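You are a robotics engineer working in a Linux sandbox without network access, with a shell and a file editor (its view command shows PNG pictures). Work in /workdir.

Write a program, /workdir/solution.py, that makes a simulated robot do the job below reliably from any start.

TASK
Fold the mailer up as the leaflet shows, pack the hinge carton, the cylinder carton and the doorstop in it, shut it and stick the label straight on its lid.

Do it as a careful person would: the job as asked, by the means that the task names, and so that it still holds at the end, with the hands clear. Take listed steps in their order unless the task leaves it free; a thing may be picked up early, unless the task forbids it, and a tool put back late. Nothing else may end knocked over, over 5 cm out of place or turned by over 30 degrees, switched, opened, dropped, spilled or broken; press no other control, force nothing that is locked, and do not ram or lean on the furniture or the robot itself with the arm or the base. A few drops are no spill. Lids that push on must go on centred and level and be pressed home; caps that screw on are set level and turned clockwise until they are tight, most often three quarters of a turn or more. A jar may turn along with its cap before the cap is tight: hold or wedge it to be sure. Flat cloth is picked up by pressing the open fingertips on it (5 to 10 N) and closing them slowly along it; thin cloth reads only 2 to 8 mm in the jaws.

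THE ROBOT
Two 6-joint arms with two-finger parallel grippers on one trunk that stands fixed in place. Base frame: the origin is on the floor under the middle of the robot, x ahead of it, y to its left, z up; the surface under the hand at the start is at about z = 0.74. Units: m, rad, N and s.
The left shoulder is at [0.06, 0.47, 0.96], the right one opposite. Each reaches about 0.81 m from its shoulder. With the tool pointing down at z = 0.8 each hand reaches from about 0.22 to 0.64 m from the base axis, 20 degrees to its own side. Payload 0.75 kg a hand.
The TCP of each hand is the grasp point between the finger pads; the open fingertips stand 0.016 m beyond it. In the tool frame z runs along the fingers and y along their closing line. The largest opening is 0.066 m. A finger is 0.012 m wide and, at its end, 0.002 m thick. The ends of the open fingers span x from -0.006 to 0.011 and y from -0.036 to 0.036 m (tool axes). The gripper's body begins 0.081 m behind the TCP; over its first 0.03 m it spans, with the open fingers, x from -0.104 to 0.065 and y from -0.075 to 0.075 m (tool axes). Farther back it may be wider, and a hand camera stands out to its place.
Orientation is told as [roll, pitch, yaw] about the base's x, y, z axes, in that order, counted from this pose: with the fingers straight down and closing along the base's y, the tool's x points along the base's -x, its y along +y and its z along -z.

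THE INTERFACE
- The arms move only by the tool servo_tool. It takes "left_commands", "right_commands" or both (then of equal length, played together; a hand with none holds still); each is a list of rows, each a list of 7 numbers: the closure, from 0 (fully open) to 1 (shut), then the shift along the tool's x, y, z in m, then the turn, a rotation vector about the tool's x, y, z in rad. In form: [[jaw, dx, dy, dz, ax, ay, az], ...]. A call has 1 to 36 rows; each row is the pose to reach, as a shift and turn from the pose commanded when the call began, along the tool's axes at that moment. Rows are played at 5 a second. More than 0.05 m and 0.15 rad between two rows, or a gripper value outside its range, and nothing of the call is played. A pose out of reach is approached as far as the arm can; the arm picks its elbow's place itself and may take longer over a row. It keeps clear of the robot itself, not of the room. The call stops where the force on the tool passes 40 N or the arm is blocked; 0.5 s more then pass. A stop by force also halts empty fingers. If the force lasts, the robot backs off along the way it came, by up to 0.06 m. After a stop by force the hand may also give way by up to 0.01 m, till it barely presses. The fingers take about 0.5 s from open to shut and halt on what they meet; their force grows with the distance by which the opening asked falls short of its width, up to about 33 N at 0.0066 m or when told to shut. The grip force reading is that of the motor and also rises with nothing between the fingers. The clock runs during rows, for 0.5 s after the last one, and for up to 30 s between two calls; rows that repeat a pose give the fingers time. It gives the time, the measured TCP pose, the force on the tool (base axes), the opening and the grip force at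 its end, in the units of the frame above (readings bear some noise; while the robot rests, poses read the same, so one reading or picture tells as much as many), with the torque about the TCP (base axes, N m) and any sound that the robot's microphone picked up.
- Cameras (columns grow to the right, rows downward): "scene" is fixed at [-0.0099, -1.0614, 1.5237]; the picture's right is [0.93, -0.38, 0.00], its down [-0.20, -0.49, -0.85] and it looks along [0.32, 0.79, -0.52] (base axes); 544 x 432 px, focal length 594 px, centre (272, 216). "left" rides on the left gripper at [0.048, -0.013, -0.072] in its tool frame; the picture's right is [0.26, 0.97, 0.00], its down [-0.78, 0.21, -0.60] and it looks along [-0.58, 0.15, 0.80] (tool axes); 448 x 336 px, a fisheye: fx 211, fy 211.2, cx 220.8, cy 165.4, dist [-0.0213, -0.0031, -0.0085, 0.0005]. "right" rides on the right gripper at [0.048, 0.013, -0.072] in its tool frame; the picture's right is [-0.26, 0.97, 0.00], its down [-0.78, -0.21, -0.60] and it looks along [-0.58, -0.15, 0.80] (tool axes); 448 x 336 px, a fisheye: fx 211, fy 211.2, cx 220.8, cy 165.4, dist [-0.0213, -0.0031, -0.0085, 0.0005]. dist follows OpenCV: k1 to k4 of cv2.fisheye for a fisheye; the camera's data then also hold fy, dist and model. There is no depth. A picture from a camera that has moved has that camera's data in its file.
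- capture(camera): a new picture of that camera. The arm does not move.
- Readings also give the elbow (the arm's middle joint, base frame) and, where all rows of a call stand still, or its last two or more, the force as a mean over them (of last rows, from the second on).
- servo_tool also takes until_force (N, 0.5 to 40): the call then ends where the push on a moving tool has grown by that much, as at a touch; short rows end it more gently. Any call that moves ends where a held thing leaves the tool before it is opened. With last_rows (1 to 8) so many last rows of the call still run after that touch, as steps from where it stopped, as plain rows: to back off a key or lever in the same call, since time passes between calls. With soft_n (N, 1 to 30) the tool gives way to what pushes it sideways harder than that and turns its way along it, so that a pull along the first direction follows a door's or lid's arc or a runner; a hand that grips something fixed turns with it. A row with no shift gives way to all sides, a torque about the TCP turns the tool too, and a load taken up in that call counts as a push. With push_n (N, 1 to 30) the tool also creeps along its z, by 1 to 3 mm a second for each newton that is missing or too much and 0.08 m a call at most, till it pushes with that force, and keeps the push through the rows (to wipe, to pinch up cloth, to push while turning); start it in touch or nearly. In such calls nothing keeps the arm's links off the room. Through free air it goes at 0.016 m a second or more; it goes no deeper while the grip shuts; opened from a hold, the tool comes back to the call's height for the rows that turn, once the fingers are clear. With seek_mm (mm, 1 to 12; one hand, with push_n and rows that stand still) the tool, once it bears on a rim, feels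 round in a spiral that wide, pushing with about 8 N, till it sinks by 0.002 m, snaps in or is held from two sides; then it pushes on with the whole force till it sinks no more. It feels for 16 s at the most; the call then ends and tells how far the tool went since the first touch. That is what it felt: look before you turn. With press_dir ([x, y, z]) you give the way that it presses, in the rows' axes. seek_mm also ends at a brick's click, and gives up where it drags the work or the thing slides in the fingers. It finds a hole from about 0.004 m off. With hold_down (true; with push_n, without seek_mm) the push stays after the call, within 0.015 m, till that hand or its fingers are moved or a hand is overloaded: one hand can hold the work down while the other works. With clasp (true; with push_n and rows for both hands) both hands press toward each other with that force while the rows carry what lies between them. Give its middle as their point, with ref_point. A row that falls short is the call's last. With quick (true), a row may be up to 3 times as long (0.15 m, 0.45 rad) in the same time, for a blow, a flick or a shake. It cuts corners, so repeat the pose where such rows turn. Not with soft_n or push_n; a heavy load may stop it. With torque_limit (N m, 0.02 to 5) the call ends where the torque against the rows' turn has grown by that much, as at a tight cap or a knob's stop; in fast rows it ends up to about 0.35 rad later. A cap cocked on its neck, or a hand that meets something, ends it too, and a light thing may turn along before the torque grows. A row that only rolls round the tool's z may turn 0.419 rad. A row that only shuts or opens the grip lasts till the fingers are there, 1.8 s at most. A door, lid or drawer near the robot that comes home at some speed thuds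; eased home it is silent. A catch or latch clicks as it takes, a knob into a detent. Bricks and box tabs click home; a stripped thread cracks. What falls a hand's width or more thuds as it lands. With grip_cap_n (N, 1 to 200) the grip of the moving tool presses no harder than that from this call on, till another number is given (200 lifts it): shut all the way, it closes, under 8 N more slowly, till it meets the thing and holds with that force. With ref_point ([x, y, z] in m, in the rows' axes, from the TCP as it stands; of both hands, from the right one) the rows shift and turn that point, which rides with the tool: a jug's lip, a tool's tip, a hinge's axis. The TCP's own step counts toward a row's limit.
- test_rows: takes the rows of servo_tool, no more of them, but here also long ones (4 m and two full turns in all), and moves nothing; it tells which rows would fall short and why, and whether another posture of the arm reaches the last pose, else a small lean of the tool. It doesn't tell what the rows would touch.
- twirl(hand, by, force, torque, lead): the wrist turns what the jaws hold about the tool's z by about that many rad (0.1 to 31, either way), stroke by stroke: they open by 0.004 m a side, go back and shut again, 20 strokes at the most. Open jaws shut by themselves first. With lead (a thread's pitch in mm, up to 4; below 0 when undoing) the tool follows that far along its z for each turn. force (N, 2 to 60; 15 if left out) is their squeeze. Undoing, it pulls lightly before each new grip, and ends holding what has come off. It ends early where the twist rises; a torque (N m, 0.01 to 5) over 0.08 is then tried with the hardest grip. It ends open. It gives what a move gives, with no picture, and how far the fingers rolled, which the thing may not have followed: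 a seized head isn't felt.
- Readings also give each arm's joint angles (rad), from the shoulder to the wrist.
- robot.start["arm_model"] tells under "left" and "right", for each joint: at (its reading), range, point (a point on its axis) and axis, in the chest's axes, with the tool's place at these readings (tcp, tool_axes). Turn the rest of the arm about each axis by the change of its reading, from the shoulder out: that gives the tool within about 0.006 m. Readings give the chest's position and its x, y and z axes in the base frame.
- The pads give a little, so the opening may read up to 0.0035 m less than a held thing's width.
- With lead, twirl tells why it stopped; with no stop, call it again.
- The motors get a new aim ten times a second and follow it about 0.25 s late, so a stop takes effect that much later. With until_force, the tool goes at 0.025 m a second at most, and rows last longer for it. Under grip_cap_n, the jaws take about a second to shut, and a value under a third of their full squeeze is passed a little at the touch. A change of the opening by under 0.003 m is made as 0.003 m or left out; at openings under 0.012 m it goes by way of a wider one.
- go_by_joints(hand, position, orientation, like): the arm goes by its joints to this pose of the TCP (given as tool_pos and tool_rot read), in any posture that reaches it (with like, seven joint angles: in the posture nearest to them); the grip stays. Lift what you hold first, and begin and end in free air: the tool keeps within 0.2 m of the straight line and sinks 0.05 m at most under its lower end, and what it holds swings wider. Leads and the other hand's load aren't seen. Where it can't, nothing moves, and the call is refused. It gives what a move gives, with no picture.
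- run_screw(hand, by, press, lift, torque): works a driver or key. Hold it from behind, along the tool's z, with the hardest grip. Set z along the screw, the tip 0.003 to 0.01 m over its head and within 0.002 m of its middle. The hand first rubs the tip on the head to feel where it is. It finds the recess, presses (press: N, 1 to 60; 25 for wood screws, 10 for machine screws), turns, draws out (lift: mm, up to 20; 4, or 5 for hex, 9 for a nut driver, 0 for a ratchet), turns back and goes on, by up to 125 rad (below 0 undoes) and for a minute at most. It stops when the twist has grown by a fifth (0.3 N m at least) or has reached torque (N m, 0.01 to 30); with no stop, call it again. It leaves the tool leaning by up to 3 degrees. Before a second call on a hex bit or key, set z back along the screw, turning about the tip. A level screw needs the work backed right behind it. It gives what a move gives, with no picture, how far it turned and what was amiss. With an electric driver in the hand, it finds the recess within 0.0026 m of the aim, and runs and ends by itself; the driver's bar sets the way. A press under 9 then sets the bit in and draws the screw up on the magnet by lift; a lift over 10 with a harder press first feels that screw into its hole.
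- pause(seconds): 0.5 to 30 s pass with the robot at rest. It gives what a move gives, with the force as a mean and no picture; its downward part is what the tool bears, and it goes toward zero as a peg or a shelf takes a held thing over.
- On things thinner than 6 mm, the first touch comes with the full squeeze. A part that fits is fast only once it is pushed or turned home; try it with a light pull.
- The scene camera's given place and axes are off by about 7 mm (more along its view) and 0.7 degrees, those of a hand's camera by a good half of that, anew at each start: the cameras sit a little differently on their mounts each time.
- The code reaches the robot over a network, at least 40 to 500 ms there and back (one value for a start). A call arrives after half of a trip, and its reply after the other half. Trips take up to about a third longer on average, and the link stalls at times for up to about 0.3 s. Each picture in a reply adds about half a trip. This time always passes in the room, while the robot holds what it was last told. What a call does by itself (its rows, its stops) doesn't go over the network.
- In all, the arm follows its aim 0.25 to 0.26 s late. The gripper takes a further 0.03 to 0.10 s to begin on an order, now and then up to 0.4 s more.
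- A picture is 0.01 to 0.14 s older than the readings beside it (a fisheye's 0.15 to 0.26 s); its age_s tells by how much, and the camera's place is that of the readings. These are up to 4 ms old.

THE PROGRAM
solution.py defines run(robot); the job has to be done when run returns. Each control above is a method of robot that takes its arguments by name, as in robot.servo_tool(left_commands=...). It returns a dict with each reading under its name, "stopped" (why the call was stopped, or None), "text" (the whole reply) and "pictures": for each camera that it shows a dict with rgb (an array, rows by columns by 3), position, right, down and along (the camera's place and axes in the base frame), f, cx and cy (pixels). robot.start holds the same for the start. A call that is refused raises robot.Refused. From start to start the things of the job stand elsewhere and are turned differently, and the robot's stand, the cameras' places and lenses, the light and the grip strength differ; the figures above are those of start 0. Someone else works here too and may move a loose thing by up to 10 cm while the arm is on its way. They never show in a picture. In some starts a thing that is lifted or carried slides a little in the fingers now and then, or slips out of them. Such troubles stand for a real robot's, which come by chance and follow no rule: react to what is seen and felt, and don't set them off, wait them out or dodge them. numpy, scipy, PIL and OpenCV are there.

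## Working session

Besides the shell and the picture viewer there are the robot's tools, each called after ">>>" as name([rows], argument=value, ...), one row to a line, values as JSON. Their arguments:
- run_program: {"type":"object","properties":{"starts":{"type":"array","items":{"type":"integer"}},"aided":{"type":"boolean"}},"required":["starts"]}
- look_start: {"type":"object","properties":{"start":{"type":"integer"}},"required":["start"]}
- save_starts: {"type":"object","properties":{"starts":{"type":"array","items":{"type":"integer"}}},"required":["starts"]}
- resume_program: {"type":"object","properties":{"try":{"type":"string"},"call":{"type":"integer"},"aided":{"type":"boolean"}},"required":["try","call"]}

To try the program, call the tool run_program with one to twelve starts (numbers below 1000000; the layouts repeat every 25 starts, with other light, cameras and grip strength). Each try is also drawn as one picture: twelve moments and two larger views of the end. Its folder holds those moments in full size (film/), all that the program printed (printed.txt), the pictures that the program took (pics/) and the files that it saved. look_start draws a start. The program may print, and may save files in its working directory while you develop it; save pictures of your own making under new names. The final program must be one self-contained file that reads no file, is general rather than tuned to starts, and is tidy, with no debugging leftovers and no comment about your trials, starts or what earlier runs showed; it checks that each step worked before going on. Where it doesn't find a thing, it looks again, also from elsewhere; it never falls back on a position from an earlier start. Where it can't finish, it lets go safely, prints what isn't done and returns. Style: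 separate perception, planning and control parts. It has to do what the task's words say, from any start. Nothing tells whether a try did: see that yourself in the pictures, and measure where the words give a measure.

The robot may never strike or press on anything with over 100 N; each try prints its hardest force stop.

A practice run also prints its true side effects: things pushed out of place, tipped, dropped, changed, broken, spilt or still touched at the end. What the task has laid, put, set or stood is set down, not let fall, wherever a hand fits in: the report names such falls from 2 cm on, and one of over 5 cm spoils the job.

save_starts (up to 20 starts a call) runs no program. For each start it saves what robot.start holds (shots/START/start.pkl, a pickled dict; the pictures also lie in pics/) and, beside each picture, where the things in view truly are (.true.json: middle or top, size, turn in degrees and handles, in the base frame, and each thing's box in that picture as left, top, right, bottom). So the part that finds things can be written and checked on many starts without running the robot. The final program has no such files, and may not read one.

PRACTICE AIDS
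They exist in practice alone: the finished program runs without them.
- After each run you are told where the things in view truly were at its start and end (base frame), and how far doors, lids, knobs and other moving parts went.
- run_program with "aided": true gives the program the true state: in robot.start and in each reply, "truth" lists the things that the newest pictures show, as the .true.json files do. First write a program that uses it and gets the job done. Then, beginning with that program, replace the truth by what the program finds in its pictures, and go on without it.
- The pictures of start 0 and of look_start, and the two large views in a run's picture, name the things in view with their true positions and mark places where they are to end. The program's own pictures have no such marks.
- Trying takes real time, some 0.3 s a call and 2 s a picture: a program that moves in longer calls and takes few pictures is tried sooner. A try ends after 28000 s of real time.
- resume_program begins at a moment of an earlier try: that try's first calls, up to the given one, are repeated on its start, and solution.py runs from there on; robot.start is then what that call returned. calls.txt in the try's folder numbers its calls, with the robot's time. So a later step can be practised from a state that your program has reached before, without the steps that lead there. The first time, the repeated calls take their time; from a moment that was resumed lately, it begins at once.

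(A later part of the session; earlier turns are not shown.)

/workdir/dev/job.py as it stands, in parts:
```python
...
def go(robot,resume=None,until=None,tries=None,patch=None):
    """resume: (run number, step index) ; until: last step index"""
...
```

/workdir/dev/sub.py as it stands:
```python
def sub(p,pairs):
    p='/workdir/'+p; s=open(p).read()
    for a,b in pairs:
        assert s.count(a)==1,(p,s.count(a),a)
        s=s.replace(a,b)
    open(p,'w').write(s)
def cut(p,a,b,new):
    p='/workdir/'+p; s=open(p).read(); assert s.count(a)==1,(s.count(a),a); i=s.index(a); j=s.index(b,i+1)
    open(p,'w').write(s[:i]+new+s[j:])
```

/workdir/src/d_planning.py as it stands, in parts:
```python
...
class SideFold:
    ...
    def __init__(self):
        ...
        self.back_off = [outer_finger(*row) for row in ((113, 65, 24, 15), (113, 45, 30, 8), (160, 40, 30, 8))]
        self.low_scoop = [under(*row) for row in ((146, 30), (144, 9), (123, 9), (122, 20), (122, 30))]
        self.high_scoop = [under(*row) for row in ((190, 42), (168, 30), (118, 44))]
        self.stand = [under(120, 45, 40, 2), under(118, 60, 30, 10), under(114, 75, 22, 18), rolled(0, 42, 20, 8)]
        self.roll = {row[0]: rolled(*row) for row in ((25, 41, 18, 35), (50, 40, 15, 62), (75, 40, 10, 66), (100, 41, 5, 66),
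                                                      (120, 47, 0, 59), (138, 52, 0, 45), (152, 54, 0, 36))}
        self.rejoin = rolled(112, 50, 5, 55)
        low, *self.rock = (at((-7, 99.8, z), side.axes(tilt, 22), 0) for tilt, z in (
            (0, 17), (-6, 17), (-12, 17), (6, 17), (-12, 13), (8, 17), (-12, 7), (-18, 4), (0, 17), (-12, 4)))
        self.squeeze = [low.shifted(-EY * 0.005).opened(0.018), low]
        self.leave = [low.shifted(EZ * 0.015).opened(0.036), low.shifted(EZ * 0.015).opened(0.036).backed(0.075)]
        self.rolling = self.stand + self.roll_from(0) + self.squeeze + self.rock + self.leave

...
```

```bash
cd /workdir && cat src/e_job.py | sed -n 420,792p
```

```text
    # ---- folding the tray ----

    def hold_down(self, hand, hold, newtons):
        self.goto(hand, hold.shifted(EZ * 0.07))
        self.see(hand)
        self.stroke(hand, [hold.shifted(EZ * 0.01)])
        self.stroke(hand, [hold], 0.03, 10)
        self.rig.felt(hand, TABLE_Z + CARD)
        self.stroke(hand, [hold], 0.03, newtons)

    def prise(self, work, ear):
        """Bend an ear up, till it stays far enough off the table for a finger to get under it."""
        hand = work.hand
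        for newtons in (3, 4, 6):
            if self.mailer.degrees(ear) + self.mailer.degrees(work.wall) / 2 > 6.5:
                return
            self.stroke(hand, work.approach)
            self.stroke(hand, work.touch[:1], 0.02, 5)
            self.rig.felt(hand, TABLE_Z)
            self.stroke(hand, work.touch[1:], 0.02, newtons)
            self.stroke(hand, [work.rock[0].opened(MAX_OPENING)], 0.05, 11)
            self.rig.grip(hand, closure(work.rock[0].opening), grip_cap_n=3)
            self.stroke(hand, work.rock[1:], newtons=11, spin=0.5)
            self.stroke(hand, work.clear, grip_cap_n=200, rest=2)
            self.estimator.expect({ear: 5}, 8)
            self.see(hand, 0.003)
        if self.mailer.degrees(ear) < 3:
            raise Setback(f"the {ear} does not come off the table")

    def fold_wall(self, wall, attempt):
        work = self.prepare(wall)
        hand, ear = work.hand, f"{work.hand} {wall} ear"
        self.stand_by(hand)
        self.hold_down(OTHER[hand], work.holder, 13)
        self.goto(hand, work.approach[0])
        self.see(hand)
        with self.changing({wall: 62, ear: -5}, {ear: range(-30, 41, 5), **({"lid": range(-20, 11, 5)} if wall == "back" else {})}):
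            self.prise(work, ear)
            scoop = work.scoop_under(self.mailer.degrees(ear))
            self.goto(hand, scoop[0])
            self.stroke(hand, scoop[1:2])
            self.rig.settle(hand, self.placed(hand, scoop[1]))
            self.stroke(hand, scoop[2:], 0.03, touching=True)
            self.stroke(hand, work.lift, 0.04, rest=2)
            self.stroke(hand, work.fold, 0.05, spin=0.4, touching=True)
            self.stroke(hand, work.ease, 0.05, spin=0.4)
            self.stroke(hand, work.leave, 0.08)
            self.estimator.expect({wall: 62}, 6)
            self.rise(OTHER[hand])
        return self.mailer.degrees(wall) > 45

    def fold_ear(self, hand, wall, attempt):
        ear = f"{hand} {wall} ear"
        work = self.prepare(ear)
        self.stand_by(hand)
        self.hold_down(OTHER[hand], work.holder, 12)
        self.see(hand, 0.003)
        angle = self.mailer.degrees(wall) - (4 if wall == "front" else 8)
        there, back = work.stroke(angle, 168 + 3 * attempt)
        self.goto(hand, there[0])
        with self.changing({ear: 83}):
            self.stroke(hand, there[1:], 0.07)
            self.stroke(hand, back, 0.12)
            self.estimator.expect({ear: 83}, 6)
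            self.rise(OTHER[hand])
        return self.mailer.degrees(ear) > 80 - 2 * attempt

    def pinch_front(self, hand):
        """Take the front wall from above and stand it up."""
        way = front_take(-61.5 - 63 * np.cos(self.mailer.angle["front"]))
        self.goto(hand, way[0])
        self.see(hand)
        self.stroke(hand, way[1:2])
        self.stroke(hand, way[2:], 0.06)
        if not 0.0006 < self.rig.grip(hand, SHUT, grip_cap_n=20) < 0.006:
            raise Setback("the front wall is not between the fingers")
        self.estimator.expect({"front": 88}, 2)

    def curl(self, hand):
        """By how many degrees the end of a side is bent inward."""
        return self.mailer.degrees(f"{hand} top") + self.mailer.degrees(f"{hand} inner")

    def get_under(self, hand):
        """Take a hand to a side that stands off the table. Return the way on, which stands the side up."""
        side = SIDE_FOLD
        if self.curl(hand) > 25:
            way = side.stand_curled(self.mailer.degrees(f"{hand} outer"), self.curl(hand))
        else:
            way = side.low_scoop + side.stand
        self.goto(hand, way[0])
        return way[1:]

    def roll(self, hand, stand):
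        """Stand a side up, roll it over the ears and work its tabs into their slots, where they click."""
        side, curl = SIDE_FOLD, self.curl(hand)
        outer, top, inner = (f"{hand} {part}" for part in ("outer", "top", "inner"))
        self.rig.heard = ""
        self.stroke(hand, stand, 0.06, touching=True)
        self.estimator.expect({outer: 45, top: 25}, 8)
        self.stroke(hand, side.roll_from(curl), 0.045, touching=True, grip_cap_n=200)
        self.estimator.expect({outer: 52, top: 35, inner: 70}, 8)
        self.stroke(hand, side.squeeze, 0.03, touching=True, rest=3)
        for hold in side.rock:
            if "click" not in self.rig.heard:
                self.stroke(hand, [hold], spin=0.15, touching=True, rest=2)
        if "click" in self.rig.heard:
            self.lock({"front": 90, "back": 90, **rolled_side(hand)})
        self.stroke(hand, side.squeeze[1:] + side.leave)

    def crease_left_side(self):
        """The right hand lifts the front wall, for the left one to get under the side and bend it up."""
        side, front = SIDE_FOLD, self.mailer.degrees("front")
        self.stand_by("left")
        with self.changing({"left outer": 37}, {"front": range(40, 76, 5)}):
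            self.pinch_front("right")
            self.goto("left", side.first_scoop[0])
            self.see("left")
            self.stroke("right", [front_hold(z=84)])
            self.stroke("left", side.first_scoop[1:], 0.06)
            self.stroke("right", [front_hold()], 0.05, 3)
            self.stroke("left", side.crease, 0.08)
            self.stroke("left", side.back_off, 0.1)
            self.stroke("right", front_leave(-80), 0.1, grip_cap_n=200)
            self.estimator.expect({"front": max(front, 64), "left outer": 37}, 8)

    def clamp_walls(self, onto, draw):
        """The right hand lies across its two ears, which keeps both walls upright. Return their angles."""
        self.goto("right", onto[0])
        self.pinch_front("left")
        self.stroke("left", [front_hold()], 0.03, 2)
        self.stroke("right", onto[1:])
        self.stroke("right", draw, 0.03, 10, rest=2)
        self.stroke("left", front_leave(-64), 0.1, grip_cap_n=200)
        self.estimator.expect({"front": 87, "back": 88}, 6)
        view = self.view_from("left", VIEWPOINTS[1:])
        self.estimator.refit([view], {"front": range(60, 96, 5), "back": range(45, 96, 5)}, self.unlocked(), 0.004)
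        return self.mailer.degrees("front"), self.mailer.degrees("back")

    def roll_left_side(self, attempt):
        self.prepare("left side")
        if self.curl("left") < 25:
            least = dict.fromkeys(EARS, 78 - 2 * attempt)
            self.inspect({"left outer": range(0, 56, 5), **dict.fromkeys(EARS, range(45, 106, 5))}, least=least)
            sunk = {f"fold the {ear}" for ear in EARS if self.mailer.degrees(ear) < least[ear]}
            self.done -= sunk
            if not sunk and self.mailer.degrees("left outer") < 22:
                self.crease_left_side()
            if sunk or self.mailer.degrees("left outer") < 22:
                return False
        sprung, rolled = {"front": 66, "back": 58}, False
        for upright in (85, 84, 82):
            onto, draw, off = ear_clamp(self.mailer.degrees("back") - 2, self.clamp_roll)
            with self.changing({}, {"front": range(50, 96, 5), "back": range(40, 96, 5), **side_spans("left")}):
                front, back = self.clamp_walls(onto, draw)
                rolled = min(front, back) > upright
                if rolled:
                    self.roll("left", self.get_under("left"))
                else:
                    self.clamp_roll += 2 * np.sign(front - back)
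                self.stroke("right", off)
                self.estimator.expect({wall: angle for wall, angle in sprung.items() if wall not in self.locked}, 8)
            if rolled:
                break
        return "left outer" in self.locked

    def roll_right_side(self, attempt):
        work, side = self.prepare("right side"), SIDE_FOLD
        self.stand_by("right")
        with self.changing({}, side_spans("right")):
            self.pinch_wall(work.pinch)
            self.see("right")
            if self.mailer.degrees("right outer") < 22:
                self.goto("right", side.high_scoop[0])
                self.stroke("left", work.tilt, spin=0.3, touching=True)
                self.stroke("right", side.high_scoop[1:], 0.08)
                self.stroke("left", work.tilt[-2::-1], spin=0.25, touching=True)
                stand = side.stand
            else:
                stand = self.get_under("right")
            self.stroke("left", [work.pinch], 0.03, 3)
            self.roll("right", stand)
            self.release_wall()
        return "right outer" in self.locked

    # ---- packing ----

    def pack(self, thing, attempt):
        course = self.sites.course("box", self.mailer.place)
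        self.prepare("box")
        self.travel("right", LOOKOUTS[0].sided("right").moved(on_table(0, 0, 0)))
        if thing.round:
            self.goto("left", in_box(-6, 90))
            self.see("left")
            self.stroke("left", [in_box(-6, 30)])
            self.stroke("left", [in_box(-6, 8)], 0.06)
            self.stroke("left", [in_box(-6, 8, 52)], 0.04, rest=2)
            self.stroke("left", [in_box(-6, 10, 42), in_box(-6, 100, 42)])
        pitch = self.pick(thing)
        if pitch is None:
            self.park(course)
            pitch = self.pick(thing)
        self.estimator.loosen(0.004, 0.02)
        slot = in_box(self.SLOTS[thing.name], 4 + CARD / MM, 0, pitch or 8)
        self.move("left", [self.rig.aim("left").shifted(EZ * 0.05)], carrying=True)
        self.put(self.placed("left", slot), 0.095)
        thing.level, thing.place = CARD, np.r_[self.placed("left", slot).p[:2], self.mailer.place[2]]
        view = self.view_from("left", [in_box(0, 130, 66).shifted(-EX * 0.01)])
        return thing.fit([view], thing.place) > 0.4

    # ---- shutting the lid ----

    def pinch_lid(self, hand):
        """Hold the upright lid by its top. Return a function that lets go of it."""
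        way = self.easiest(hand, TOP_PINCHES)
        self.goto(hand, way[0])
        self.see(hand)
        self.stroke(hand, way[1:])
        self.rig.settle(hand, self.placed(hand, way[-1]))
        if not 0.0006 < self.rig.grip(hand, SHUT, grip_cap_n=200) < 0.006:
            raise Setback("the lid is not between the fingers")
        self.estimator.expect({"lid": 0, "tuck": 0}, 2)
        return functools.partial(self.stroke, hand, [hold.opened(0.04) for hold in way[::-1]], 0.2)

    def fold_wing(self, hand, attempt):
        wing = f"{hand} wing"
        self.prepare("box")
        self.stand_by(hand)
        release = self.pinch_lid(OTHER[hand])
        self.see(hand)
        there, back = wing_sweep(174 + 3 * attempt)
        self.goto(hand, there[0])
        with self.changing({wing: 85}):
            self.stroke(hand, there[1:], 0.07)
            self.stroke(hand, back, 0.12)
            self.estimator.expect({wing: 85}, 6)
            release()
        return self.mailer.degrees(wing) > 80 - 2 * attempt

    def fold_tuck(self, attempt):
        release = self.pinch_lid("left")
        self.goto("right", TUCK_TAKE[0])
        self.see("right")
        with self.changing({"lid": 27, "tuck": 42}, viewpoints=[TUCK_VIEW]):
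            self.stroke("right", TUCK_TAKE[1:], 0.06)
            self.rig.settle("right", self.placed("right", TUCK_TAKE[-1]))
            if not 0.0006 < self.rig.grip("right", SHUT) < 0.006:
                raise Setback("the tuck flap is not between the fingers")
            release()
            self.goto("left", at((-10, 200, 190), leaning(-70, 35, -90), 0))
            self.stroke("right", TUCK_FOLD, 0.06, spin=0.45, touching=True, rest=1)
            self.stroke("right", TUCK_LEAVE[:1], rest=1)
            self.stroke("right", TUCK_LEAVE[1:], 0.08)
        return self.mailer.degrees("tuck") > 28

    def shut_lid(self, attempt):
        behind, backstop = self.easiest("left", BACKSTOPS)
        self.goto("left", behind)
        self.stroke("left", [backstop], 0.04, touching=True, rest=1)
        self.see("right", 0.003)
        fold, shut = lid_cradle(self.mailer.degrees("lid"), 45)
        self.goto("right", fold[0])
        with self.changing({"lid": 91, "tuck": 89}):
            self.stroke("right", fold[1:] + shut[:2], 0.04, touching=True)
            self.stroke("right", shut[2:], 0.03, 6, rest=2)
            self.stroke("right", [shut[2].backed(0.06)], 0.06)
            self.estimator.expect(SHUT_LID, 2)
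            self.stroke("left", [behind, behind.backed(0.06)], 0.06)
        if self.mailer.degrees("lid") > 84:
            self.lock(SHUT_LID)
        return "lid" in self.locked

    # ---- the label ----

    def take_label(self, grip):
        """Pinch the label's free end and peel it off the feeder."""
        label = self.label
        under, pinch, peel = grip.take(label.level / MM)
        self.travel("right", under[0].moved(on_table(*label.place)))
        self.rig.wait()
        if label.fit([self.rig.look("right")], label.place) < 0.5:
            self.travel("right", LOOKOUTS[0].sided("right").moved(on_table(0, 0, 0)))
            self.rig.wait()
            if label.find([self.rig.look("right")], within(label.place, 0.14)) < 0.5:
                raise Setback("the label is not on the feeder")
            label.place[2] = wrap(label.place[2], np.pi)
            self.travel("right", under[0].moved(on_table(*label.place)))
        feeder = on_table(*label.place)
        self.move("right", [hold.moved(feeder) for hold in under[:2]], 0.08)
        self.move("right", [under[2].moved(feeder)], 0.04, rest=1)
        self.move("right", [hold.moved(feeder) for hold in pinch], 0.03, rest=3)
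        self.load["right"] = Load(label, grip)
        self.move("right", [hold.moved(feeder) for hold in peel], 0.04)

    def return_label(self):
        """Lay the label back on the feeder."""
        grip, feeder = self.load["right"].grasp, on_table(*self.label.place)
        over, down = grip.lay(self.label.level / MM)
        self.travel("right", over.shifted(EZ * 0.03).moved(feeder))
        self.load["right"] = None
        self.move("right", [hold.moved(feeder) for hold in [over] + down + grip.leave(self.label.level / MM)], 0.03)

    def label_slip(self, grip):
        """How the label sits in the pinch, as the change of the hand's pose that makes up for it."""
        base = self.mailer.base
        showings = [holds for holds in grip.showings()
                    if min(slack(self.estimator, hand, [hold.moved(base)]) for hand, hold in zip(HANDS[::-1], holds)) > 0.1]
        for shown, viewpoint in showings[:3]:
            self.travel("right", shown.moved(base))
            view = self.view_from("left", [viewpoint])
            place, share = self.label.match([view], self.rig.tip("right") @ grip.in_hand(), np.zeros(3))
            self.stand_by("left", VIEWPOINTS[1:])
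            if share > 0.6:
                return grip.in_hand() @ in_plane(*place).inverse() @ grip.in_hand().inverse()
        self.load["right"] = None
        raise Setback("the label is not in the hand")

    def lay_label(self):
        """Lay the label on the lid, far end first; the left hand keeps the mailer in place as the right one leaves."""
        grip = self.load["right"].grasp
        over, down = grip.lay(LID_LEVEL)
        slip = self.label_slip(grip)
        self.travel("right", over.shifted(EZ * 0.03).moved(self.mailer.base @ LABEL_SPOT))
        self.see("right")
        spot = self.mailer.base @ LABEL_SPOT

        def fitted(holds):
            return [Hold(spot @ hold @ slip, hold.opening) for hold in holds]

        self.move("right", fitted([over]), 0.06)
        self.rig.settle("right", fitted([over])[0])
        self.move("right", fitted(down), 0.03, touching=True, rest=1)
        self.load["right"] = None
        above, near, bearing = self.easiest("left", LID_HOLDS)
        self.goto("left", above)
        self.stroke("left", [near])
        self.stroke("left", [bearing], 0.03, 10)
        self.move("right", fitted(grip.leave(LID_LEVEL)), 0.03)
        self.rise("left", 0.05)

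    def find_label_on_lid(self):
        """The label's place in the mailer's frame, or None if it is not on the lid."""
        views = self.inspect({})
        place, share = self.label.match(views, self.mailer.base.shifted(EZ * LID_LEVEL * MM), np.r_[LABEL_SPOT.p[:2], 0])
        return place if share > 0.5 else None

    def stick_label(self, attempt):
        if not self.load["right"] and self.find_label_on_lid() is None:
            self.stand_by("left", VIEWPOINTS[2:])
            self.take_label(label_grips(self.estimator, self.label, self.mailer.base)[attempt])
        if self.load["right"]:
            self.lay_label()
        place = self.find_label_on_lid()
        if place is None:
            return False
        self.stand_by("left", VIEWPOINTS[1:])
        spot = self.mailer.base @ in_plane(*place)
        self.travel("right", DABS[0].shifted(EZ * 0.03).moved(spot))
        for dab in DABS:
            dab = dab.moved(spot)
            self.move("right", [dab.shifted(EZ * 0.012)], 0.1)
            self.move("right", [dab], 0.04, 5)
            self.move("right", [dab.shifted(EZ * 0.012)], 0.06)
        place = self.find_label_on_lid()
        return place is not None and abs(place[2]) < 8 * DEG


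def run(robot):
    job = Job(robot)
    job.work()
    job.withdraw()
    undone = job.undone()
    print(f"Not done: {', '.join(undone)}." if undone else "The mailer is folded, packed, shut and labelled.")
```

```bash
cd /workdir && python - <<'E'
import sys; sys.path.insert(0,'dev')
from sub import *
sub('src/d_planning.py',[("(0, 17), (-6, 17), (-12, 17), (6, 17), (-12, 13), (8, 17), (-12, 7), (-18, 4), (0, 17), (-12, 4)))",
"(0, 17), (-6, 17), (-12, 17), (6, 17), (-12, 17), (0, 21), (8, 17), (-6, 15), (-15, 17), (0, 15)))")])
E
cat > solution.py <<'E'
import sys; sys.path.insert(0,'/workdir/dev')
from job import *
def run(robot): go(robot,tries=3)
E
cat dev/job.py; cat dev/harness.py; ls
```

```text
"""dev: run the job with logging against the truth, checkpoints and recorded views"""
import sys,traceback; sys.path.insert(0,'/workdir/dev')
import harness; from harness import *
LOG=[None]
def log(*a,**k):
    if LOG[0] is None: LOG[0]=open('log.txt','w')
    print(*a,**k,file=LOG[0],flush=True)
sol.print=harness.print=log
Sites.__getstate__=lambda s:{k:v for k,v in s.__dict__.items() if k!='steps'}
Sites.__setstate__=lambda s,d:s.__dict__.update({'stand':d['fixed'][:1],'things':[d['fixed']],**d},steps=STEPS)
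AB=lambda n:n.replace('left ','L').replace('right ','R').replace(' ear','E').replace('front','f').replace('back','b').replace('outer','o').replace('inner','i').replace('wing','w')
def tangles(f):
    A={k:v['now'] for k,v in f.items() if 'now' in v}
    m=f.get('mailer')
    if m and m['tilt']<2:
        R=turn(-EZ*(m['yaw']+90)*DEG)
        def ang(part):
            for h in HANDS:
                e=f.get(f'{h} {part}')
                if e and 'axis' in e:
                    a=R@np.array(e['axis'])*SIDE[h]; return a
        a=ang('front ear')
        if a is not None: A.setdefault('front',np.arctan2(-a[2],a[0])/DEG)
        a=ang('back ear')
        if a is not None: A.setdefault('back',np.arctan2(a[2],a[0])/DEG)
        a=ang('wing')
        if a is not None:
            t=np.arctan2(a[2],a[0])/DEG; t+=360*(t<-90)
            if 'back' in A: A.setdefault('lid',t-A['back'])
    return A
def caller(skip=('move','stroke','goto','travel','observe','view_from','rise','check','see','inspect','changing','stand_by')):
    return '<'.join([f'{f.name}:{f.lineno}' for f in traceback.extract_stack() if 'e_job' in f.filename and f.name not in skip+('achieve','work')][::-1][:2])
look0=Rig.look; VIEWS=[]
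def look(s,name):
    s.robot.fresh={}; v=look0(s,name); v.truth=dict(s.robot.fresh); v.no=s.robot.n; return v
Rig.look=look
def report(job,views,ok):
    m=job.mailer; T={}
    for v in views: T.update(v.truth or {})
    out=f'  [{job.rig.robot.n}] {caller()} {"".join(v.name[0] for v in views)} {"" if ok else "LOST "}{" ".join("%.2f"%x for x in SH[-len(views):])} {np.round(m.place*[1e3,1e3,57.3])}'
    if 'mailer' in T:
        t=T['mailer']; out+=f" d{np.round(np.r_[m.place[:2]*1e3-np.array(t['centre'][:2])*1e3,wrap(m.place[2]-(t['yaw']+90)*DEG)/DEG])}"+(f" TILT{t['tilt']}" if t['tilt']>1 else '')
    A=tangles(T)
    for k in HINGES:
        e,t=m.degrees(k),A.get(k)
        if k in job.locked and (t is None or abs(t-e)<4): continue
        if abs(e)>2 or (t is not None and abs(t)>2): out+=f' {AB(k)}={e:.0f}'+('' if t is None else '' if abs(t-e)<2.5 else f'/{t:.0f}'+('!' if abs(t-e)>7 else ''))+('?' if t is None else '')
    log(out)
SH=[]; obs0=Estimator.observe
def eobs(s,*a): SH.append(obs0(s,*a)); return SH[-1]
Estimator.observe=eobs
wobs=Worker.observe
def observe(s,views,*a,**k):
    prior=(s.estimator.x.copy(),s.estimator.P.copy()); ok=wobs(s,views,*a,**k); report(s,views,ok)
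    pickle.dump((views,prior,s.estimator,caller(),ok),open(f'obs_{s.rig.robot.n:04d}.pkl','wb')); return ok
Worker.observe=observe
refit0=Estimator.refit; JOB=[None]
def refit(s,views,doubtful,loose,reach):
    prior=(s.x.copy(),s.P.copy()); r=refit0(s,views,doubtful,loose,reach)
    if JOB[0]:
        report(JOB[0],views,r>.6); s.args=(doubtful,loose,reach); pickle.dump((views,prior,s,'inspect'+caller(),True),open(f'obs_{JOB[0].rig.robot.n:04d}.pkl','wb'))
    return r
Estimator.refit=refit
fit0=Thing.fit
def fit(s,views,place,*a,**k):
    r=fit0(s,views,place,*a,**k); T={}
    for v in views: T.update(getattr(v,'truth',None) or {})
    t=T.get(s.name); d=''
    if t and s.place is not None: d=f" d{np.round(np.r_[s.place[:2]*1e3-np.array(t['centre'][:2])*1e3,wrap(s.place[2]-(t['yaw']+90*(s.name=='label'))*DEG,np.pi)/DEG*(not s.round)])} z{t['centre'][2]} t{t['tilt']}"
    log(f'  fit {s.name} {r:.2f} {None if s.place is None else np.round(s.place*[1e3,1e3,57.3])}{d}')
    if len(views)<3: pickle.dump((views,s,place),open(f'fit_{views[-1].no:04d}.pkl','wb'))
    return r
Thing.fit=fit
match0=Thing.match
def match(s,views,plane,place):
    p,r=match0(s,views,plane,place)
    if s.name=='label' and 'fit' not in [f.name for f in traceback.extract_stack()]:
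        T={}
        for v in views: T.update(v.truth or {})
        t=T.get('label'); m=T.get('mailer'); log(f"  label {r:.2f} {np.round(p*[1e3,1e3,57.3],1)} true {t and (t['centre'],t['yaw'],t['tilt'])} {m and (m['centre'],m['yaw'])}")
        pickle.dump((views,s,plane,p),open(f'label_{views[-1].no:04d}.pkl','wb'))
    return p,r
Thing.match=match
send0=Rig._send
def send(s,steps,options):
    r=send0(s,steps,options); h=list(steps[0])[0]; a=s.arms[h]
    if a.touching or r or len(steps)==3:
        B=s.estimator.mailer.base; log(f'    {s.robot.n} {caller()} {"".join(k[0] for k in steps[0])} at{np.round(B.inverse()(s.tip(h).p)*1e3)} off{np.round(B.R.T@(s.tip(h).p-s.aim(h).p)*1e3)} o{a.opening*1e3:.1f} Fz{a.force[2]:.0f}')
    for k in HANDS:
        if k not in steps[0]:
            z=s.tip(k).p.copy()
            if k in LAST and np.linalg.norm(z-LAST[k])>.0015: log(f'    {s.robot.n} idle {k} moved {np.round((z-LAST[k])*1e3)} Fz{s.arms[k].force[2]:.0f}')
        LAST[k]=s.tip(k).p.copy()
    return r
LAST={}
def peek(job,tag,cams=('scene','left','right')):
    r=job.rig.robot; r.fresh={}
    for c in cams: cv2.imwrite(f'peek_{tag}_{c}.png',np.asarray(r.capture(camera=c)['pictures'][c]['rgb'])[...,::-1])
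    m=r.fresh.get('mailer'); log(f'  PEEK {tag}',m and (m['centre'],m['yaw']+90,m['tilt']),' '.join(f'{AB(k)}={v:.0f}' for k,v in tangles(r.fresh).items() if abs(v)>1))
Rig._send=send
felt0=Rig.felt
def felt(s,h,z):
    b=s.tip(h).p[2]; felt0(s,h,z); log(f'    felt {h} {(s.tip(h).p[2]-b)*1e3:.1f}')
Rig.felt=felt
class Done(BaseException): pass
def go(robot,resume=None,until=None,tries=None,patch=None):
    """resume: (run number, step index) ; until: last step index"""
    t0=time.time()
    if resume:
        c=[pickle.load(open(glob.glob(f'/workdir/runs/{a}/ck_{b}.pkl')[0],'rb')) for a,b in (resume if isinstance(resume,list) else [resume])]
        for (j,_),(a,b) in zip(c,resume if isinstance(resume,list) else [resume]): j.run=a
        job,n=min(c,key=lambda j:sum(np.abs(np.array(robot.start[h+'_joint angles'])[Kinematics.JOINTS]-j[0].rig.arms[h].q).sum() for h in HANDS)); job.rig.robot=Logged(robot,n); job.__dict__.setdefault('load',dict.fromkeys(HANDS)); job.__dict__.setdefault('clamp_roll',2.0); job.rig.__dict__.setdefault('gains',{k:colour_gains(cv2.imread(f'/workdir/runs/{job.run}/pics/000_{k}.png')[...,::-1]) for k in ('scene',)+HANDS}) if not hasattr(job.rig,'gains') else 0
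    else: job=Job(Logged(robot))
    JOB[0]=job
    if tries: job.TRIES=tries
    if patch: patch(job)
    names=list(job.steps()); att=Job.attempt; S=[]
    def attempt(s,name):
        k=names.index(name); a=s.tries[name]
        if until is not None and k>until: raise Done
        r=s.rig.robot; s.rig.robot=None; pickle.dump((s,r.n),open(f'ck_{k}{"abcdef"[a-1] if a else ""}.pkl','wb')); s.rig.robot=r
        log(f'== {k} {name} {"AGAIN " if a else ""}call {r.n} t={r.time:.0f} real {time.time()-t0:.0f}')
        if a: S.append(f'{k}x{a+1}')
        att(s,name)
    Job.attempt=attempt
    try: job.work(); job.withdraw(); left=job.undone(); res=f'FAILED at {left[0]}' if left else 'complete'
    except Done: res='until'
    except Exception: log(traceback.format_exc()); res='CRASH '+traceback.format_exc()[-300:]
    r=job.rig.robot; job.rig.robot=None; pickle.dump((job,r.n),open('ck_end.pkl','wb'))
    log(f'== end {res} call {r.n} t={r.time:.0f} real {time.time()-t0:.0f}'); print(res,*S)
def mark(job,tag):
    r=job.rig.robot; job.rig.robot=None; pickle.dump((job,r.n),open(f'ck_{tag}.pkl','wb')); job.rig.robot=r; log(f'== mark {tag} call {r.n}')
def truth(job,tag,cams=('scene','left')):
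    r=job.rig.robot; r.fresh={}
    for c in cams: cv2.imwrite(f'peek_{tag}_{c}.png',np.asarray(r.capture(camera=c)['pictures'][c]['rgb'])[...,::-1])
    m=r.fresh.get('mailer'); log(f'  TRUE {tag}',m and (m['centre'],m['yaw']+90,m['tilt']),' '.join(f'{AB(k)}={v:.1f}' for k,v in tangles(r.fresh).items() if abs(v)>1))
import re
import sys, os, glob, pickle, time, types
import numpy as np, cv2
def build():
    return ''.join(open(f).read() for f in sorted(glob.glob('/workdir/src/[a-z]_*.py')))
sol=types.ModuleType('sol'); sys.modules['sol']=sol
for f in sorted(glob.glob('/workdir/src/[a-z]_*.py')): exec(compile(open(f).read(),f,'exec'),sol.__dict__)
from sol import *
np.set_printoptions(precision=1,suppress=True,linewidth=170)
def draw(view,mailer=None,S=1.5):
    im=cv2.resize(view.rgb.astype(np.uint8)[:,:,::-1],None,fx=S,fy=S,interpolation=cv2.INTER_CUBIC)
    if mailer is not None:
        E=Edges(mailer,view)
        if len(E.index):
          off,w=E.search(view,np.full(len(E.index),2.5)); ok=(w>.2)&(abs(off)<1.6)
          for p,o,k in zip((E.pixels+.5)*S-.5,E.outline,ok): cv2.circle(im,(int(round(p[0])),int(round(p[1]))),1,((0,255,0) if o else (255,255,0)) if k else ((0,0,255) if o else (255,0,255)),-1)
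    return im if view.name=='scene' else im[::-1,::-1].copy()
def grid(ims,n):
    h=max(i.shape[0] for i in ims); w=max(i.shape[1] for i in ims)
    ims=[np.pad(i,((0,h-i.shape[0]),(0,w-i.shape[1]),(0,0))) for i in ims]; ims+=[ims[0]*0]*(-len(ims)%n)
    return np.vstack([np.hstack(ims[r:r+n]) for r in range(0,len(ims),n)])
def short(n): return n.replace('mailer ','').replace(' wall','').replace('lid wing','wing').replace(' flap','')
class Logged:
    def __init__(s,robot,n=0): s._r=robot; s.n=n; s.start=robot.start; s.Refused=robot.Refused; s.truth={}; s.fresh={}; s.time=0; s._note(robot.start)
    def _note(s,r):
        s.time=r.get('time_s',s.time)
        t=r.get('truth')
        if t and r.get('pictures'):
            for x in (t['things'] if isinstance(t,dict) else t): s.truth[short(x['name'])]=x; s.fresh[short(x['name'])]=x
    def __getattr__(s,k):
        if k.startswith('_'): raise AttributeError(k)
        f=getattr(s._r,k)
        def g(**kw):
            try: r=f(**kw)
            finally: s.n+=1
            s._note(r)
            for l in r['text'].splitlines():
                if not (re.match(r'(left|right)_[a-z_ ]+:|chest |time_s',l) or 'allow a turn' in l or 'stops so far' in l or l=='taken'): print(f'  [{s.n}]',l[:300])
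            return r
        return g
    def angles(s):
        f,s.fresh=s.fresh,{}
        m=f.get('mailer')
        for w,sg in(('back',1),('front',-1)):
            e=f.get('left '+w+' ear') or f.get('right '+w+' ear')
            if m and e and w not in f and abs(e['now'])<8:
                d=turn(-EZ*(m['yaw']+90)*DEG)@(np.array(e['centre'])-m['centre']); a=np.arctan2(d[2],sg*d[0]-.0615)/DEG
                if abs(a)>4: f[w+'~']={'now':a}
        return (f"mailer {m['centre']} {m['yaw']+90} t{m['tilt']} " if m else '')+' '.join(f"{k.replace('right ','R').replace('left ','L')}={v['now']:.0f}" for k,v in f.items() if 'now' in v and abs(v['now'])>.6)
def save(obj,rig,name):
    r=rig.robot; rig.robot=None; pickle.dump((obj,r.n),open(f'ck_{name}.pkl','wb')); rig.robot=r; print(f'CHECKPOINT {name} call {r.n} t={r.time}')
def restore(robot,run,name):
    obj,n=pickle.load(open(glob.glob(f'/workdir/runs/{run}*/ck_{name}.pkl')[0],'rb'))
    rig=obj if isinstance(obj,Rig) else obj.rig
    for a in rig.arms.values(): a.__dict__.setdefault('trim',np.zeros(6))
    rig.robot=Logged(robot,n); return obj
SHOTS=[]
def shot(rig,label,names=('left','right','scene'),overlay=False):
    vs=[]
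    for n in names:
        v=rig.look(n); vs.append(v); im=draw(v,rig.estimator.mailer if overlay else None,1 if n!='scene' else .8235)[:336]
        cv2.putText(im,label,(5,20),0,.6,(0,255,255),2); SHOTS.append(im)
    print(label,'|',rig.robot.angles(),'|',*[f'{h[0]}:{rig.estimator.mailer.base.inverse()(rig.tip(h).p)*1e3} Fz{rig.arms[h].force[2]:.0f} o{rig.arms[h].opening*1e3:.1f}' for h in HANDS])
    pickle.dump((vs,rig.estimator,dict(rig.robot.truth)),open(f'shot_{len(SHOTS):03d}.pkl','wb'))
    cv2.imwrite('shots.png',grid(SHOTS[-24:],4))
    return vs
class X:
    """experiment helper: holds are for the left hand in the mailer frame"""
    def __init__(s,rig): s.rig=rig; s.est=rig.estimator
    @property
    def B(s): return s.est.mailer.base
    def W(s,h,k): return k.sided(h).moved(s.B)
    def at(s,h,f=0): t=s.rig.tip(h); return s.B.inverse()(t((0,f*SIDE[h]*t.opening/2,0)))*1e3
    def go(s,h,keys,**kw):
        r=s.rig.move({h:[s.W(h,k) for k in keys]},**kw)
        if r: raise SystemExit('STOP '+r)
    def to(s,h,k,z=0,world=False,loaded=False):
        g=k if world else s.W(h,k); A=s.rig.arms; o=OTHER[h]; t=time.process_time()
        ob=Obstacles([s.est.mailer.cloud(),arm_cloud(s.est,o,A[o].q,A[o].opening),box_cloud(on_table(.493,-.383,6*DEG)(block((-65,60),(-62,62),(0,76))))],loaded)
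        q=s.est.joints_for(h,g)
        if q is None: raise SystemExit('NOIK')
        for m in (.022,.012,.005):
            r=find_route(s.est,h,A[h].q,q,A[h].opening if loaded else g.opening,ob,m)
            if r: break
        if m<.02 or time.process_time()-t>1: print('route',m,r and len(r),round(time.process_time()-t,1))
        r=s.rig.follow({h:r},{h:g.opening})
        if r: raise SystemExit('STOP '+r)
    def prise(s,h,F,fwd=0,top=45,J=66):
        near,touch,rock=F.prise(fwd,top,J); s.to(h,near[0]); s.go(h,near[1:]); s.go(h,touch,speed=.02,touching=True)
        s.push(h,[rock[0].opened(J*MM)],11,speed=.05); s.rig.grip(h,closure(J*MM-.01),grip_cap_n=3)
        s.push(h,[k.opened(J*MM-.01) for k in rock[1:]],11,spin=.5); s.ang('prise top')
        s.go(h,[rock[-1].opened(.066).backed(.03),rock[-1].opened(.066).shifted(EZ*.08)],grip_cap_n=200); s.ang('prised')
    def push(s,h,keys,n,**kw):
        r=s.rig.move({h:[s.rig.pressing(h,s.W(h,k),n) for k in keys]},touching=True,**kw)
        if r: raise SystemExit('STOP '+r)
    def shot(s,label,names=('left','right','scene'),**kw): return shot(s.rig,label,names,**kw)
    def ang(s,label=''):
        s.rig.robot.capture(camera='scene'); print(label,s.rig.robot.angles())
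    def see(s,h,exp={},spread=8,slide=.003,flat=False):
        s.est.expect(exp,spread); s.est.loosen(slide,min(slide*8,.06)); v=s.rig.look(h); sh=(s.est.observe_flat if flat else s.est.observe)(v); m=s.est.mailer
        print(f'see {h} {sh:.2f} {m.place*[1e3,1e3,57.3]}',' '.join(f'{k}={m.degrees(k):.1f}~{s.est.doubt(k):.1f}' for k in HINGES if abs(m.degrees(k))>.6 or k in exp),'| TRUE',s.rig.robot.angles())
        im=draw(v,m,1); SHOTS.append(im); cv2.imwrite('shots.png',grid(SHOTS[-24:],4)); pickle.dump(([v],s.est,dict(s.rig.robot.truth)),open(f'shot_{len(SHOTS):03d}.pkl','wb'))
def brief():
    a0=Logged.angles; Logged.angles=lambda s:' '.join(w for w in a0(s).replace(' ear','ear').split(' ') if not any(k in w for k in('top','outer','inner','ear','front')))
    def see(s,h,exp={},spread=8,slide=.003):
        s.est.expect(exp,spread); s.est.loosen(slide,min(slide*8,.06)); v=s.rig.look(h); sh=s.est.observe(v); m=s.est.mailer
        print(f'see {h} {sh:.2f} {m.place*[1e3,1e3,57.3]}',' '.join(f'{k}={m.degrees(k):.1f}~{s.est.doubt(k):.1f}' for k in exp),'| TRUE',s.rig.robot.angles())
        im=draw(v,m,1); SHOTS.append(im); pickle.dump(([v],s.est,dict(s.rig.robot.truth)),open(f'shot_{len(SHOTS):03d}.pkl','wb'))
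    X.see=see
# ---- compact pickles of views
def _vget(s): return dict(name=s.name,joints=s.joints,grippers=s.grippers,lens=s.lens,told=s.told,pose=s.pose,rgb=s.rgb.astype(np.uint8),hidden=np.packbits(s.hidden),covered=np.packbits(s.covered),truth=getattr(s,'truth',None))
def _vset(s,d):
    if 'tone' in d: d=dict(d,hidden=np.packbits(d['hidden']))
    L=d['lens']; t=d['told']
    s.__init__(d['name'],dict(f=1,cx=0,cy=0,right=t.R[:,0],down=t.R[:,1],along=t.R[:,2],position=t.p,rgb=d['rgb']),d['joints'],d['grippers'])
    s.lens=L; s.pose=d['pose']; s.truth=d.get('truth'); s.hidden=np.unpackbits(d['hidden'])[:s.tone.size].reshape(s.tone.shape)>0
    if 'covered' in d: s.covered=np.unpackbits(d['covered'])[:s.tone.size].reshape(s.tone.shape)>0
View.__getstate__=_vget; View.__setstate__=_vset
dev
pics
runs
shots
solution.py
src
start0
tmp
```

>>> run_program(starts=[128,136,137,144,148,135,139,142,145,126,132,141], aided=true)

```text
start 128: the program ran to its end; ended at 322 s after 187 calls; force stops 0; side effects: none; picture: runs/095_start128/film.png
truly, at the start (base frame, m): mailer middle [0.36, -0.127, 0.741], turned -123.0 degrees; hinge carton middle [0.413, 0.267, 0.749], turned -53.0 degrees; mailer inside top [0.363, -0.129, 0.743], turned -123.0 degrees; cylinder carton middle [0.3, 0.192, 0.75], turned -23.0 degrees; doorstop middle [0.286, 0.314, 0.75], turned -109.0 degrees; label middle [0.318, -0.481, 0.815], turned -95.0 degrees; mailer right outer wall middle [0.286, -0.24, 0.741], turned to 0.0 degrees (shut 90.0, open 0.0); mailer left front ear middle [0.352, 0.03, 0.741], turned to -0.0 degrees (shut 90.0, open 0.0); mailer front wall middle [0.282, -0.077, 0.741], turned to 0.0 degrees (shut 90.0, open 0.0); mailer right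 front ear middle [0.214, -0.184, 0.741], turned to -0.0 degrees (shut 90.0, open 0.0); mailer right wall top middle [0.268, -0.27, 0.741], turned to 0.0 degrees (shut 90.0, open 0.0); mailer back wall middle [0.438, -0.178, 0.741], turned to -0.0 degrees (shut 90.0, open 0.0); mailer right back ear middle [0.368, -0.284, 0.741], turned to 0.0 degrees (shut 90.0, open 0.0); mailer right inner wall middle [0.249, -0.299, 0.741], turned to 0.0 degrees (shut 90.0, open 0.0); mailer left inner wall middle [0.471, 0.044, 0.741], turned to 0.0 degrees (shut 90.0, open 0.0); mailer left wall top middle [0.452, 0.015, 0.741], turned to 0.0 degrees (shut 90.0, open 0.0)
truly, at the end (base frame, m): mailer middle [0.36, -0.127, 0.741], turned -123.0 degrees; hinge carton middle [0.413, 0.267, 0.749], turned -53.0 degrees; mailer inside top [0.363, -0.129, 0.743], turned -123.0 degrees; cylinder carton middle [0.3, 0.192, 0.75], turned -23.0 degrees; doorstop middle [0.286, 0.314, 0.75], turned -109.0 degrees; label middle [0.318, -0.481, 0.815], turned -95.0 degrees; mailer right back ear middle [0.368, -0.284, 0.741], turned to 0.0 degrees (shut 90.0, open 0.0); label feeder middle [0.361, -0.485, 0.777], turned -95.0 degrees; mailer right lid wing middle [0.453, -0.325, 0.741], turned to 0.0 degrees (shut 90.0, open 0.0); mailer right wall top middle [0.268, -0.27, 0.741], turned to 0.0 degrees (shut 90.0, open 0.0); mailer right inner wall middle [0.249, -0.299, 0.741], turned to 0.0 degrees (shut 90.0, open 0.0); mailer right outer wall middle [0.286, -0.24, 0.741], turned to 0.0 degrees (shut 90.0, open 0.0); mailer back wall middle [0.438, -0.178, 0.741], turned to -0.0 degrees (shut 90.0, open 0.0); mailer lid middle [0.515, -0.227, 0.741], turned to -0.0 degrees (shut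 90.0, open 0.0); mailer right front ear middle [0.214, -0.184, 0.741], turned to -0.0 degrees (shut 90.0, open 0.0); mailer tuck flap middle [0.588, -0.275, 0.741], turned to -0.0 degrees (shut 90.0, open 0.0)
truly, parts that move: mailer right outer wall turns from 90 (shut) to 0 (open) degrees: 0 at the start, 0 to 0 on the way, 0 at the end; mailer left front ear turns from 90 (shut) to 0 (open) degrees: -0 at the start, -0 to -0 on the way, -0 at the end; mailer front wall turns from 90 (shut) to 0 (open) degrees: 0 at the start, 0 to 0 on the way, 0 at the end; mailer right front ear turns from 90 (shut) to 0 (open) degrees: -0 at the start, -0 to -0 on the way, -0 at the end; mailer right wall top turns from 90 (shut) to 0 (open) degrees: 0 at the start, 0 to 0 on the way, 0 at the end; mailer back wall turns from 90 (shut) to 0 (open) degrees: -0 at the start, -0 to -0 on the way, -0 at the end; mailer right back ear turns from 90 (shut) to 0 (open) degrees: 0 at the start, 0 to 0 on the way, 0 at the end; mailer right inner wall turns from 90 (shut) to 0 (open) degrees: 0 at the start, 0 to 0 on the way, 0 at the end
FAILED at fold the back wall 1x2 1x3

start 136: the program ran to its end; ended at 1123 s after 585 calls; force stops 0; side effects: none; picture: runs/095_start136/film.png
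truly, at the start (base frame, m): mailer middle [0.323, -0.071, 0.741], turned -82.0 degrees; hinge carton middle [0.318, 0.232, 0.749], turned -172.0 degrees; mailer inside top [0.327, -0.07, 0.743], turned -82.0 degrees; cylinder carton middle [0.35, 0.336, 0.75], turned 176.0 degrees; doorstop middle [0.442, 0.149, 0.75], turned -46.0 degrees; label middle [0.478, -0.441, 0.815], turned -73.0 degrees; mailer right back ear middle [0.431, -0.185, 0.741], turned to 0.0 degrees (shut 90.0, open 0.0); mailer right outer wall middle [0.341, -0.205, 0.741], turned to 0.0 degrees (shut 90.0, open 0.0); mailer right wall top middle [0.346, -0.239, 0.741], turned to 0.0 degrees (shut 90.0, open 0.0); mailer back wall middle [0.416, -0.058, 0.741], turned to -0.0 degrees (shut 90.0, open 0.0); mailer left inner wall middle [0.296, 0.132, 0.741], turned to 0.0 degrees (shut 90.0, open 0.0); mailer right inner wall middle [0.351, -0.273, 0.741], turned to 0.0 degrees (shut 90.0, open 0.0); mailer left wall top middle [0.3, 0.098, 0.741], turned to 0.0 degrees (shut 90.0, open 0.0); mailer right lid wing middle [0.522, -0.16, 0.741], turned to 0.0 degrees (shut 90.0, open 0.0); mailer left back ear middle [0.397, 0.068, 0.741], turned to 0.0 degrees (shut 90.0, open 0.0); mailer right front ear middle [0.249, -0.209, 0.741], turned to -0.0 degrees (shut 90.0, open 0.0)
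truly, at the end (base frame, m): mailer inside top [0.377, -0.001, 0.743], turned -89.0 degrees; label middle [0.377, -0.024, 0.804], turned -90.0 degrees; label feeder middle [0.519, -0.429, 0.777], turned -73.0 degrees; mailer left wall top middle [0.372, 0.099, 0.805], turned to 80.7 degrees (shut 90.0, open 0.0); mailer right wall top middle [0.375, -0.101, 0.805], turned to 80.2 degrees (shut 90.0, open 0.0); mailer left outer wall middle [0.372, 0.102, 0.773], turned to 89.6 degrees (shut 90.0, open 0.0); mailer right outer wall middle [0.375, -0.105, 0.773], turned to 89.6 degrees (shut 90.0, open 0.0); mailer left inner wall middle [0.372, 0.095, 0.775], turned to 98.6 degrees (shut 90.0, open 0.0); mailer left lid wing middle [0.373, 0.091, 0.779], turned to 89.1 degrees (shut 90.0, open 0.0); mailer right inner wall middle [0.375, -0.097, 0.775], turned to 99.1 degrees (shut 90.0, open 0.0); mailer right lid wing middle [0.375, -0.093, 0.779], turned to 89.1 degrees (shut 90.0, open 0.0); mailer lid middle [0.374, -0.001, 0.802], turned to 91.5 degrees (shut 90.0, open 0.0); mailer back wall middle [0.434, 0.0, 0.773], turned to 90.7 degrees (shut 90.0, open 0.0); mailer front wall middle [0.311, -0.002, 0.773], turned to 89.3 degrees (shut 90.0, open 0.0); mailer tuck flap middle [0.315, -0.002, 0.772], turned to 88.1 degrees (shut 90.0, open 0.0)
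truly, parts that move: mailer right back ear turns from 90 (shut) to 0 (open) degrees: 0 at the start, -24.5 to 169.1 on the way, 89.6 at the end; mailer right outer wall turns from 90 (shut) to 0 (open) degrees: 0 at the start, 0 to 90.5 on the way, 89.6 at the end; mailer right wall top turns from 90 (shut) to 0 (open) degrees: 0 at the start, -0.2 to 99.4 on the way, 80.2 at the end; mailer back wall turns from 90 (shut) to 0 (open) degrees: -0 at the start, -0.1 to 91.2 on the way, 90.7 at the end; mailer left inner wall turns from 90 (shut) to 0 (open) degrees: 0 at the start, 0 to 110 on the way, 98.6 at the end; mailer right inner wall turns from 90 (shut) to 0 (open) degrees: 0 at the start, 0 to 111 on the way, 99.1 at the end; mailer left wall top turns from 90 (shut) to 0 (open) degrees: 0 at the start, -0.2 to 99.1 on the way, 80.7 at the end; mailer right lid wing turns from 90 (shut) to 0 (open) degrees: 0 at the start, 0 to 168.3 on the way, 89.1 at the end
complete 7x2

start 137: the program ran to its end; ended at 1244 s after 565 calls; force stops 0; side effects: none; picture: runs/095_start137/film.png
truly, at the start (base frame, m): mailer middle [0.255, -0.013, 0.741], turned -114.0 degrees; hinge carton middle [0.393, 0.376, 0.749], turned 46.0 degrees; mailer inside top [0.259, -0.015, 0.743], turned -114.0 degrees; cylinder carton middle [0.576, 0.159, 0.75], turned -109.0 degrees; doorstop middle [0.331, 0.264, 0.75], turned -152.0 degrees; label middle [0.441, -0.406, 0.815], turned -63.0 degrees; mailer back wall middle [0.34, -0.051, 0.741], turned to -0.0 degrees (shut 90.0, open 0.0); mailer lid middle [0.424, -0.088, 0.741], turned to -0.0 degrees (shut 90.0, open 0.0); mailer right back ear middle [0.287, -0.167, 0.741], turned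 to 0.0 degrees (shut 90.0, open 0.0); mailer right lid wing middle [0.378, -0.194, 0.741], turned to 0.0 degrees (shut 90.0, open 0.0); mailer left inner wall middle [0.338, 0.174, 0.741], turned to 0.0 degrees (shut 90.0, open 0.0); mailer left wall top middle [0.325, 0.142, 0.741], turned to 0.0 degrees (shut 90.0, open 0.0); mailer right outer wall middle [0.2, -0.136, 0.741], turned to 0.0 degrees (shut 90.0, open 0.0); mailer left outer wall middle [0.31, 0.11, 0.741], turned to 0.0 degrees (shut 90.0, open 0.0); mailer tuck flap middle [0.504, -0.124, 0.741], turned to -0.0 degrees (shut 90.0, open 0.0); mailer left back ear middle [0.391, 0.066, 0.741], turned to 0.0 degrees (shut 90.0, open 0.0)
truly, at the end (base frame, m): mailer inside top [0.378, -0.008, 0.743], turned -90.0 degrees; label middle [0.373, -0.033, 0.804], turned -90.0 degrees; label feeder middle [0.48, -0.386, 0.777], turned -63.0 degrees; mailer right wall top middle [0.375, -0.108, 0.805], turned to 80.0 degrees (shut 90.0, open 0.0); mailer left wall top middle [0.374, 0.093, 0.805], turned to 80.5 degrees (shut 90.0, open 0.0); mailer right outer wall middle [0.375, -0.111, 0.773], turned to 89.6 degrees (shut 90.0, open 0.0); mailer right inner wall middle [0.375, -0.104, 0.775], turned to 99.3 degrees (shut 90.0, open 0.0); mailer right lid wing middle [0.375, -0.1, 0.779], turned to 89.1 degrees (shut 90.0, open 0.0); mailer left outer wall middle [0.374, 0.096, 0.773], turned to 89.6 degrees (shut 90.0, open 0.0); mailer left lid wing middle [0.375, 0.085, 0.779], turned to 89.1 degrees (shut 90.0, open 0.0); mailer lid middle [0.375, -0.008, 0.802], turned to 91.5 degrees (shut 90.0, open 0.0); mailer front wall middle [0.313, -0.008, 0.773], turned to 89.3 degrees (shut 90.0, open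 0.0); mailer tuck flap middle [0.316, -0.008, 0.772], turned to 88.1 degrees (shut 90.0, open 0.0); mailer back wall middle [0.435, -0.007, 0.773], turned to 90.7 degrees (shut 90.0, open 0.0)
truly, parts that move: mailer back wall turns from 90 (shut) to 0 (open) degrees: -0 at the start, -0.1 to 91.2 on the way, 90.7 at the end; mailer lid turns from 90 (shut) to 0 (open) degrees: -0 at the start, -2.8 to 91.5 on the way, 91.5 at the end; mailer right back ear turns from 90 (shut) to 0 (open) degrees: 0 at the start, -1.8 to 168.3 on the way, 89.6 at the end; mailer right lid wing turns from 90 (shut) to 0 (open) degrees: 0 at the start, 0 to 166.7 on the way, 89.1 at the end; mailer left inner wall turns from 90 (shut) to 0 (open) degrees: 0 at the start, 0 to 111.1 on the way, 98.8 at the end; mailer left wall top turns from 90 (shut) to 0 (open) degrees: 0 at the start, -0.2 to 99.3 on the way, 80.5 at the end; mailer right outer wall turns from 90 (shut) to 0 (open) degrees: 0 at the start, 0 to 90.4 on the way, 89.6 at the end; mailer left outer wall turns from 90 (shut) to 0 (open) degrees: 0 at the start, -0.1 to 90.5 on the way, 89.6 at the end
complete 7x2

start 144: the program ran to its end; ended at 1166 s after 563 calls; force stops 0; side effects: none; picture: runs/095_start144/film.png
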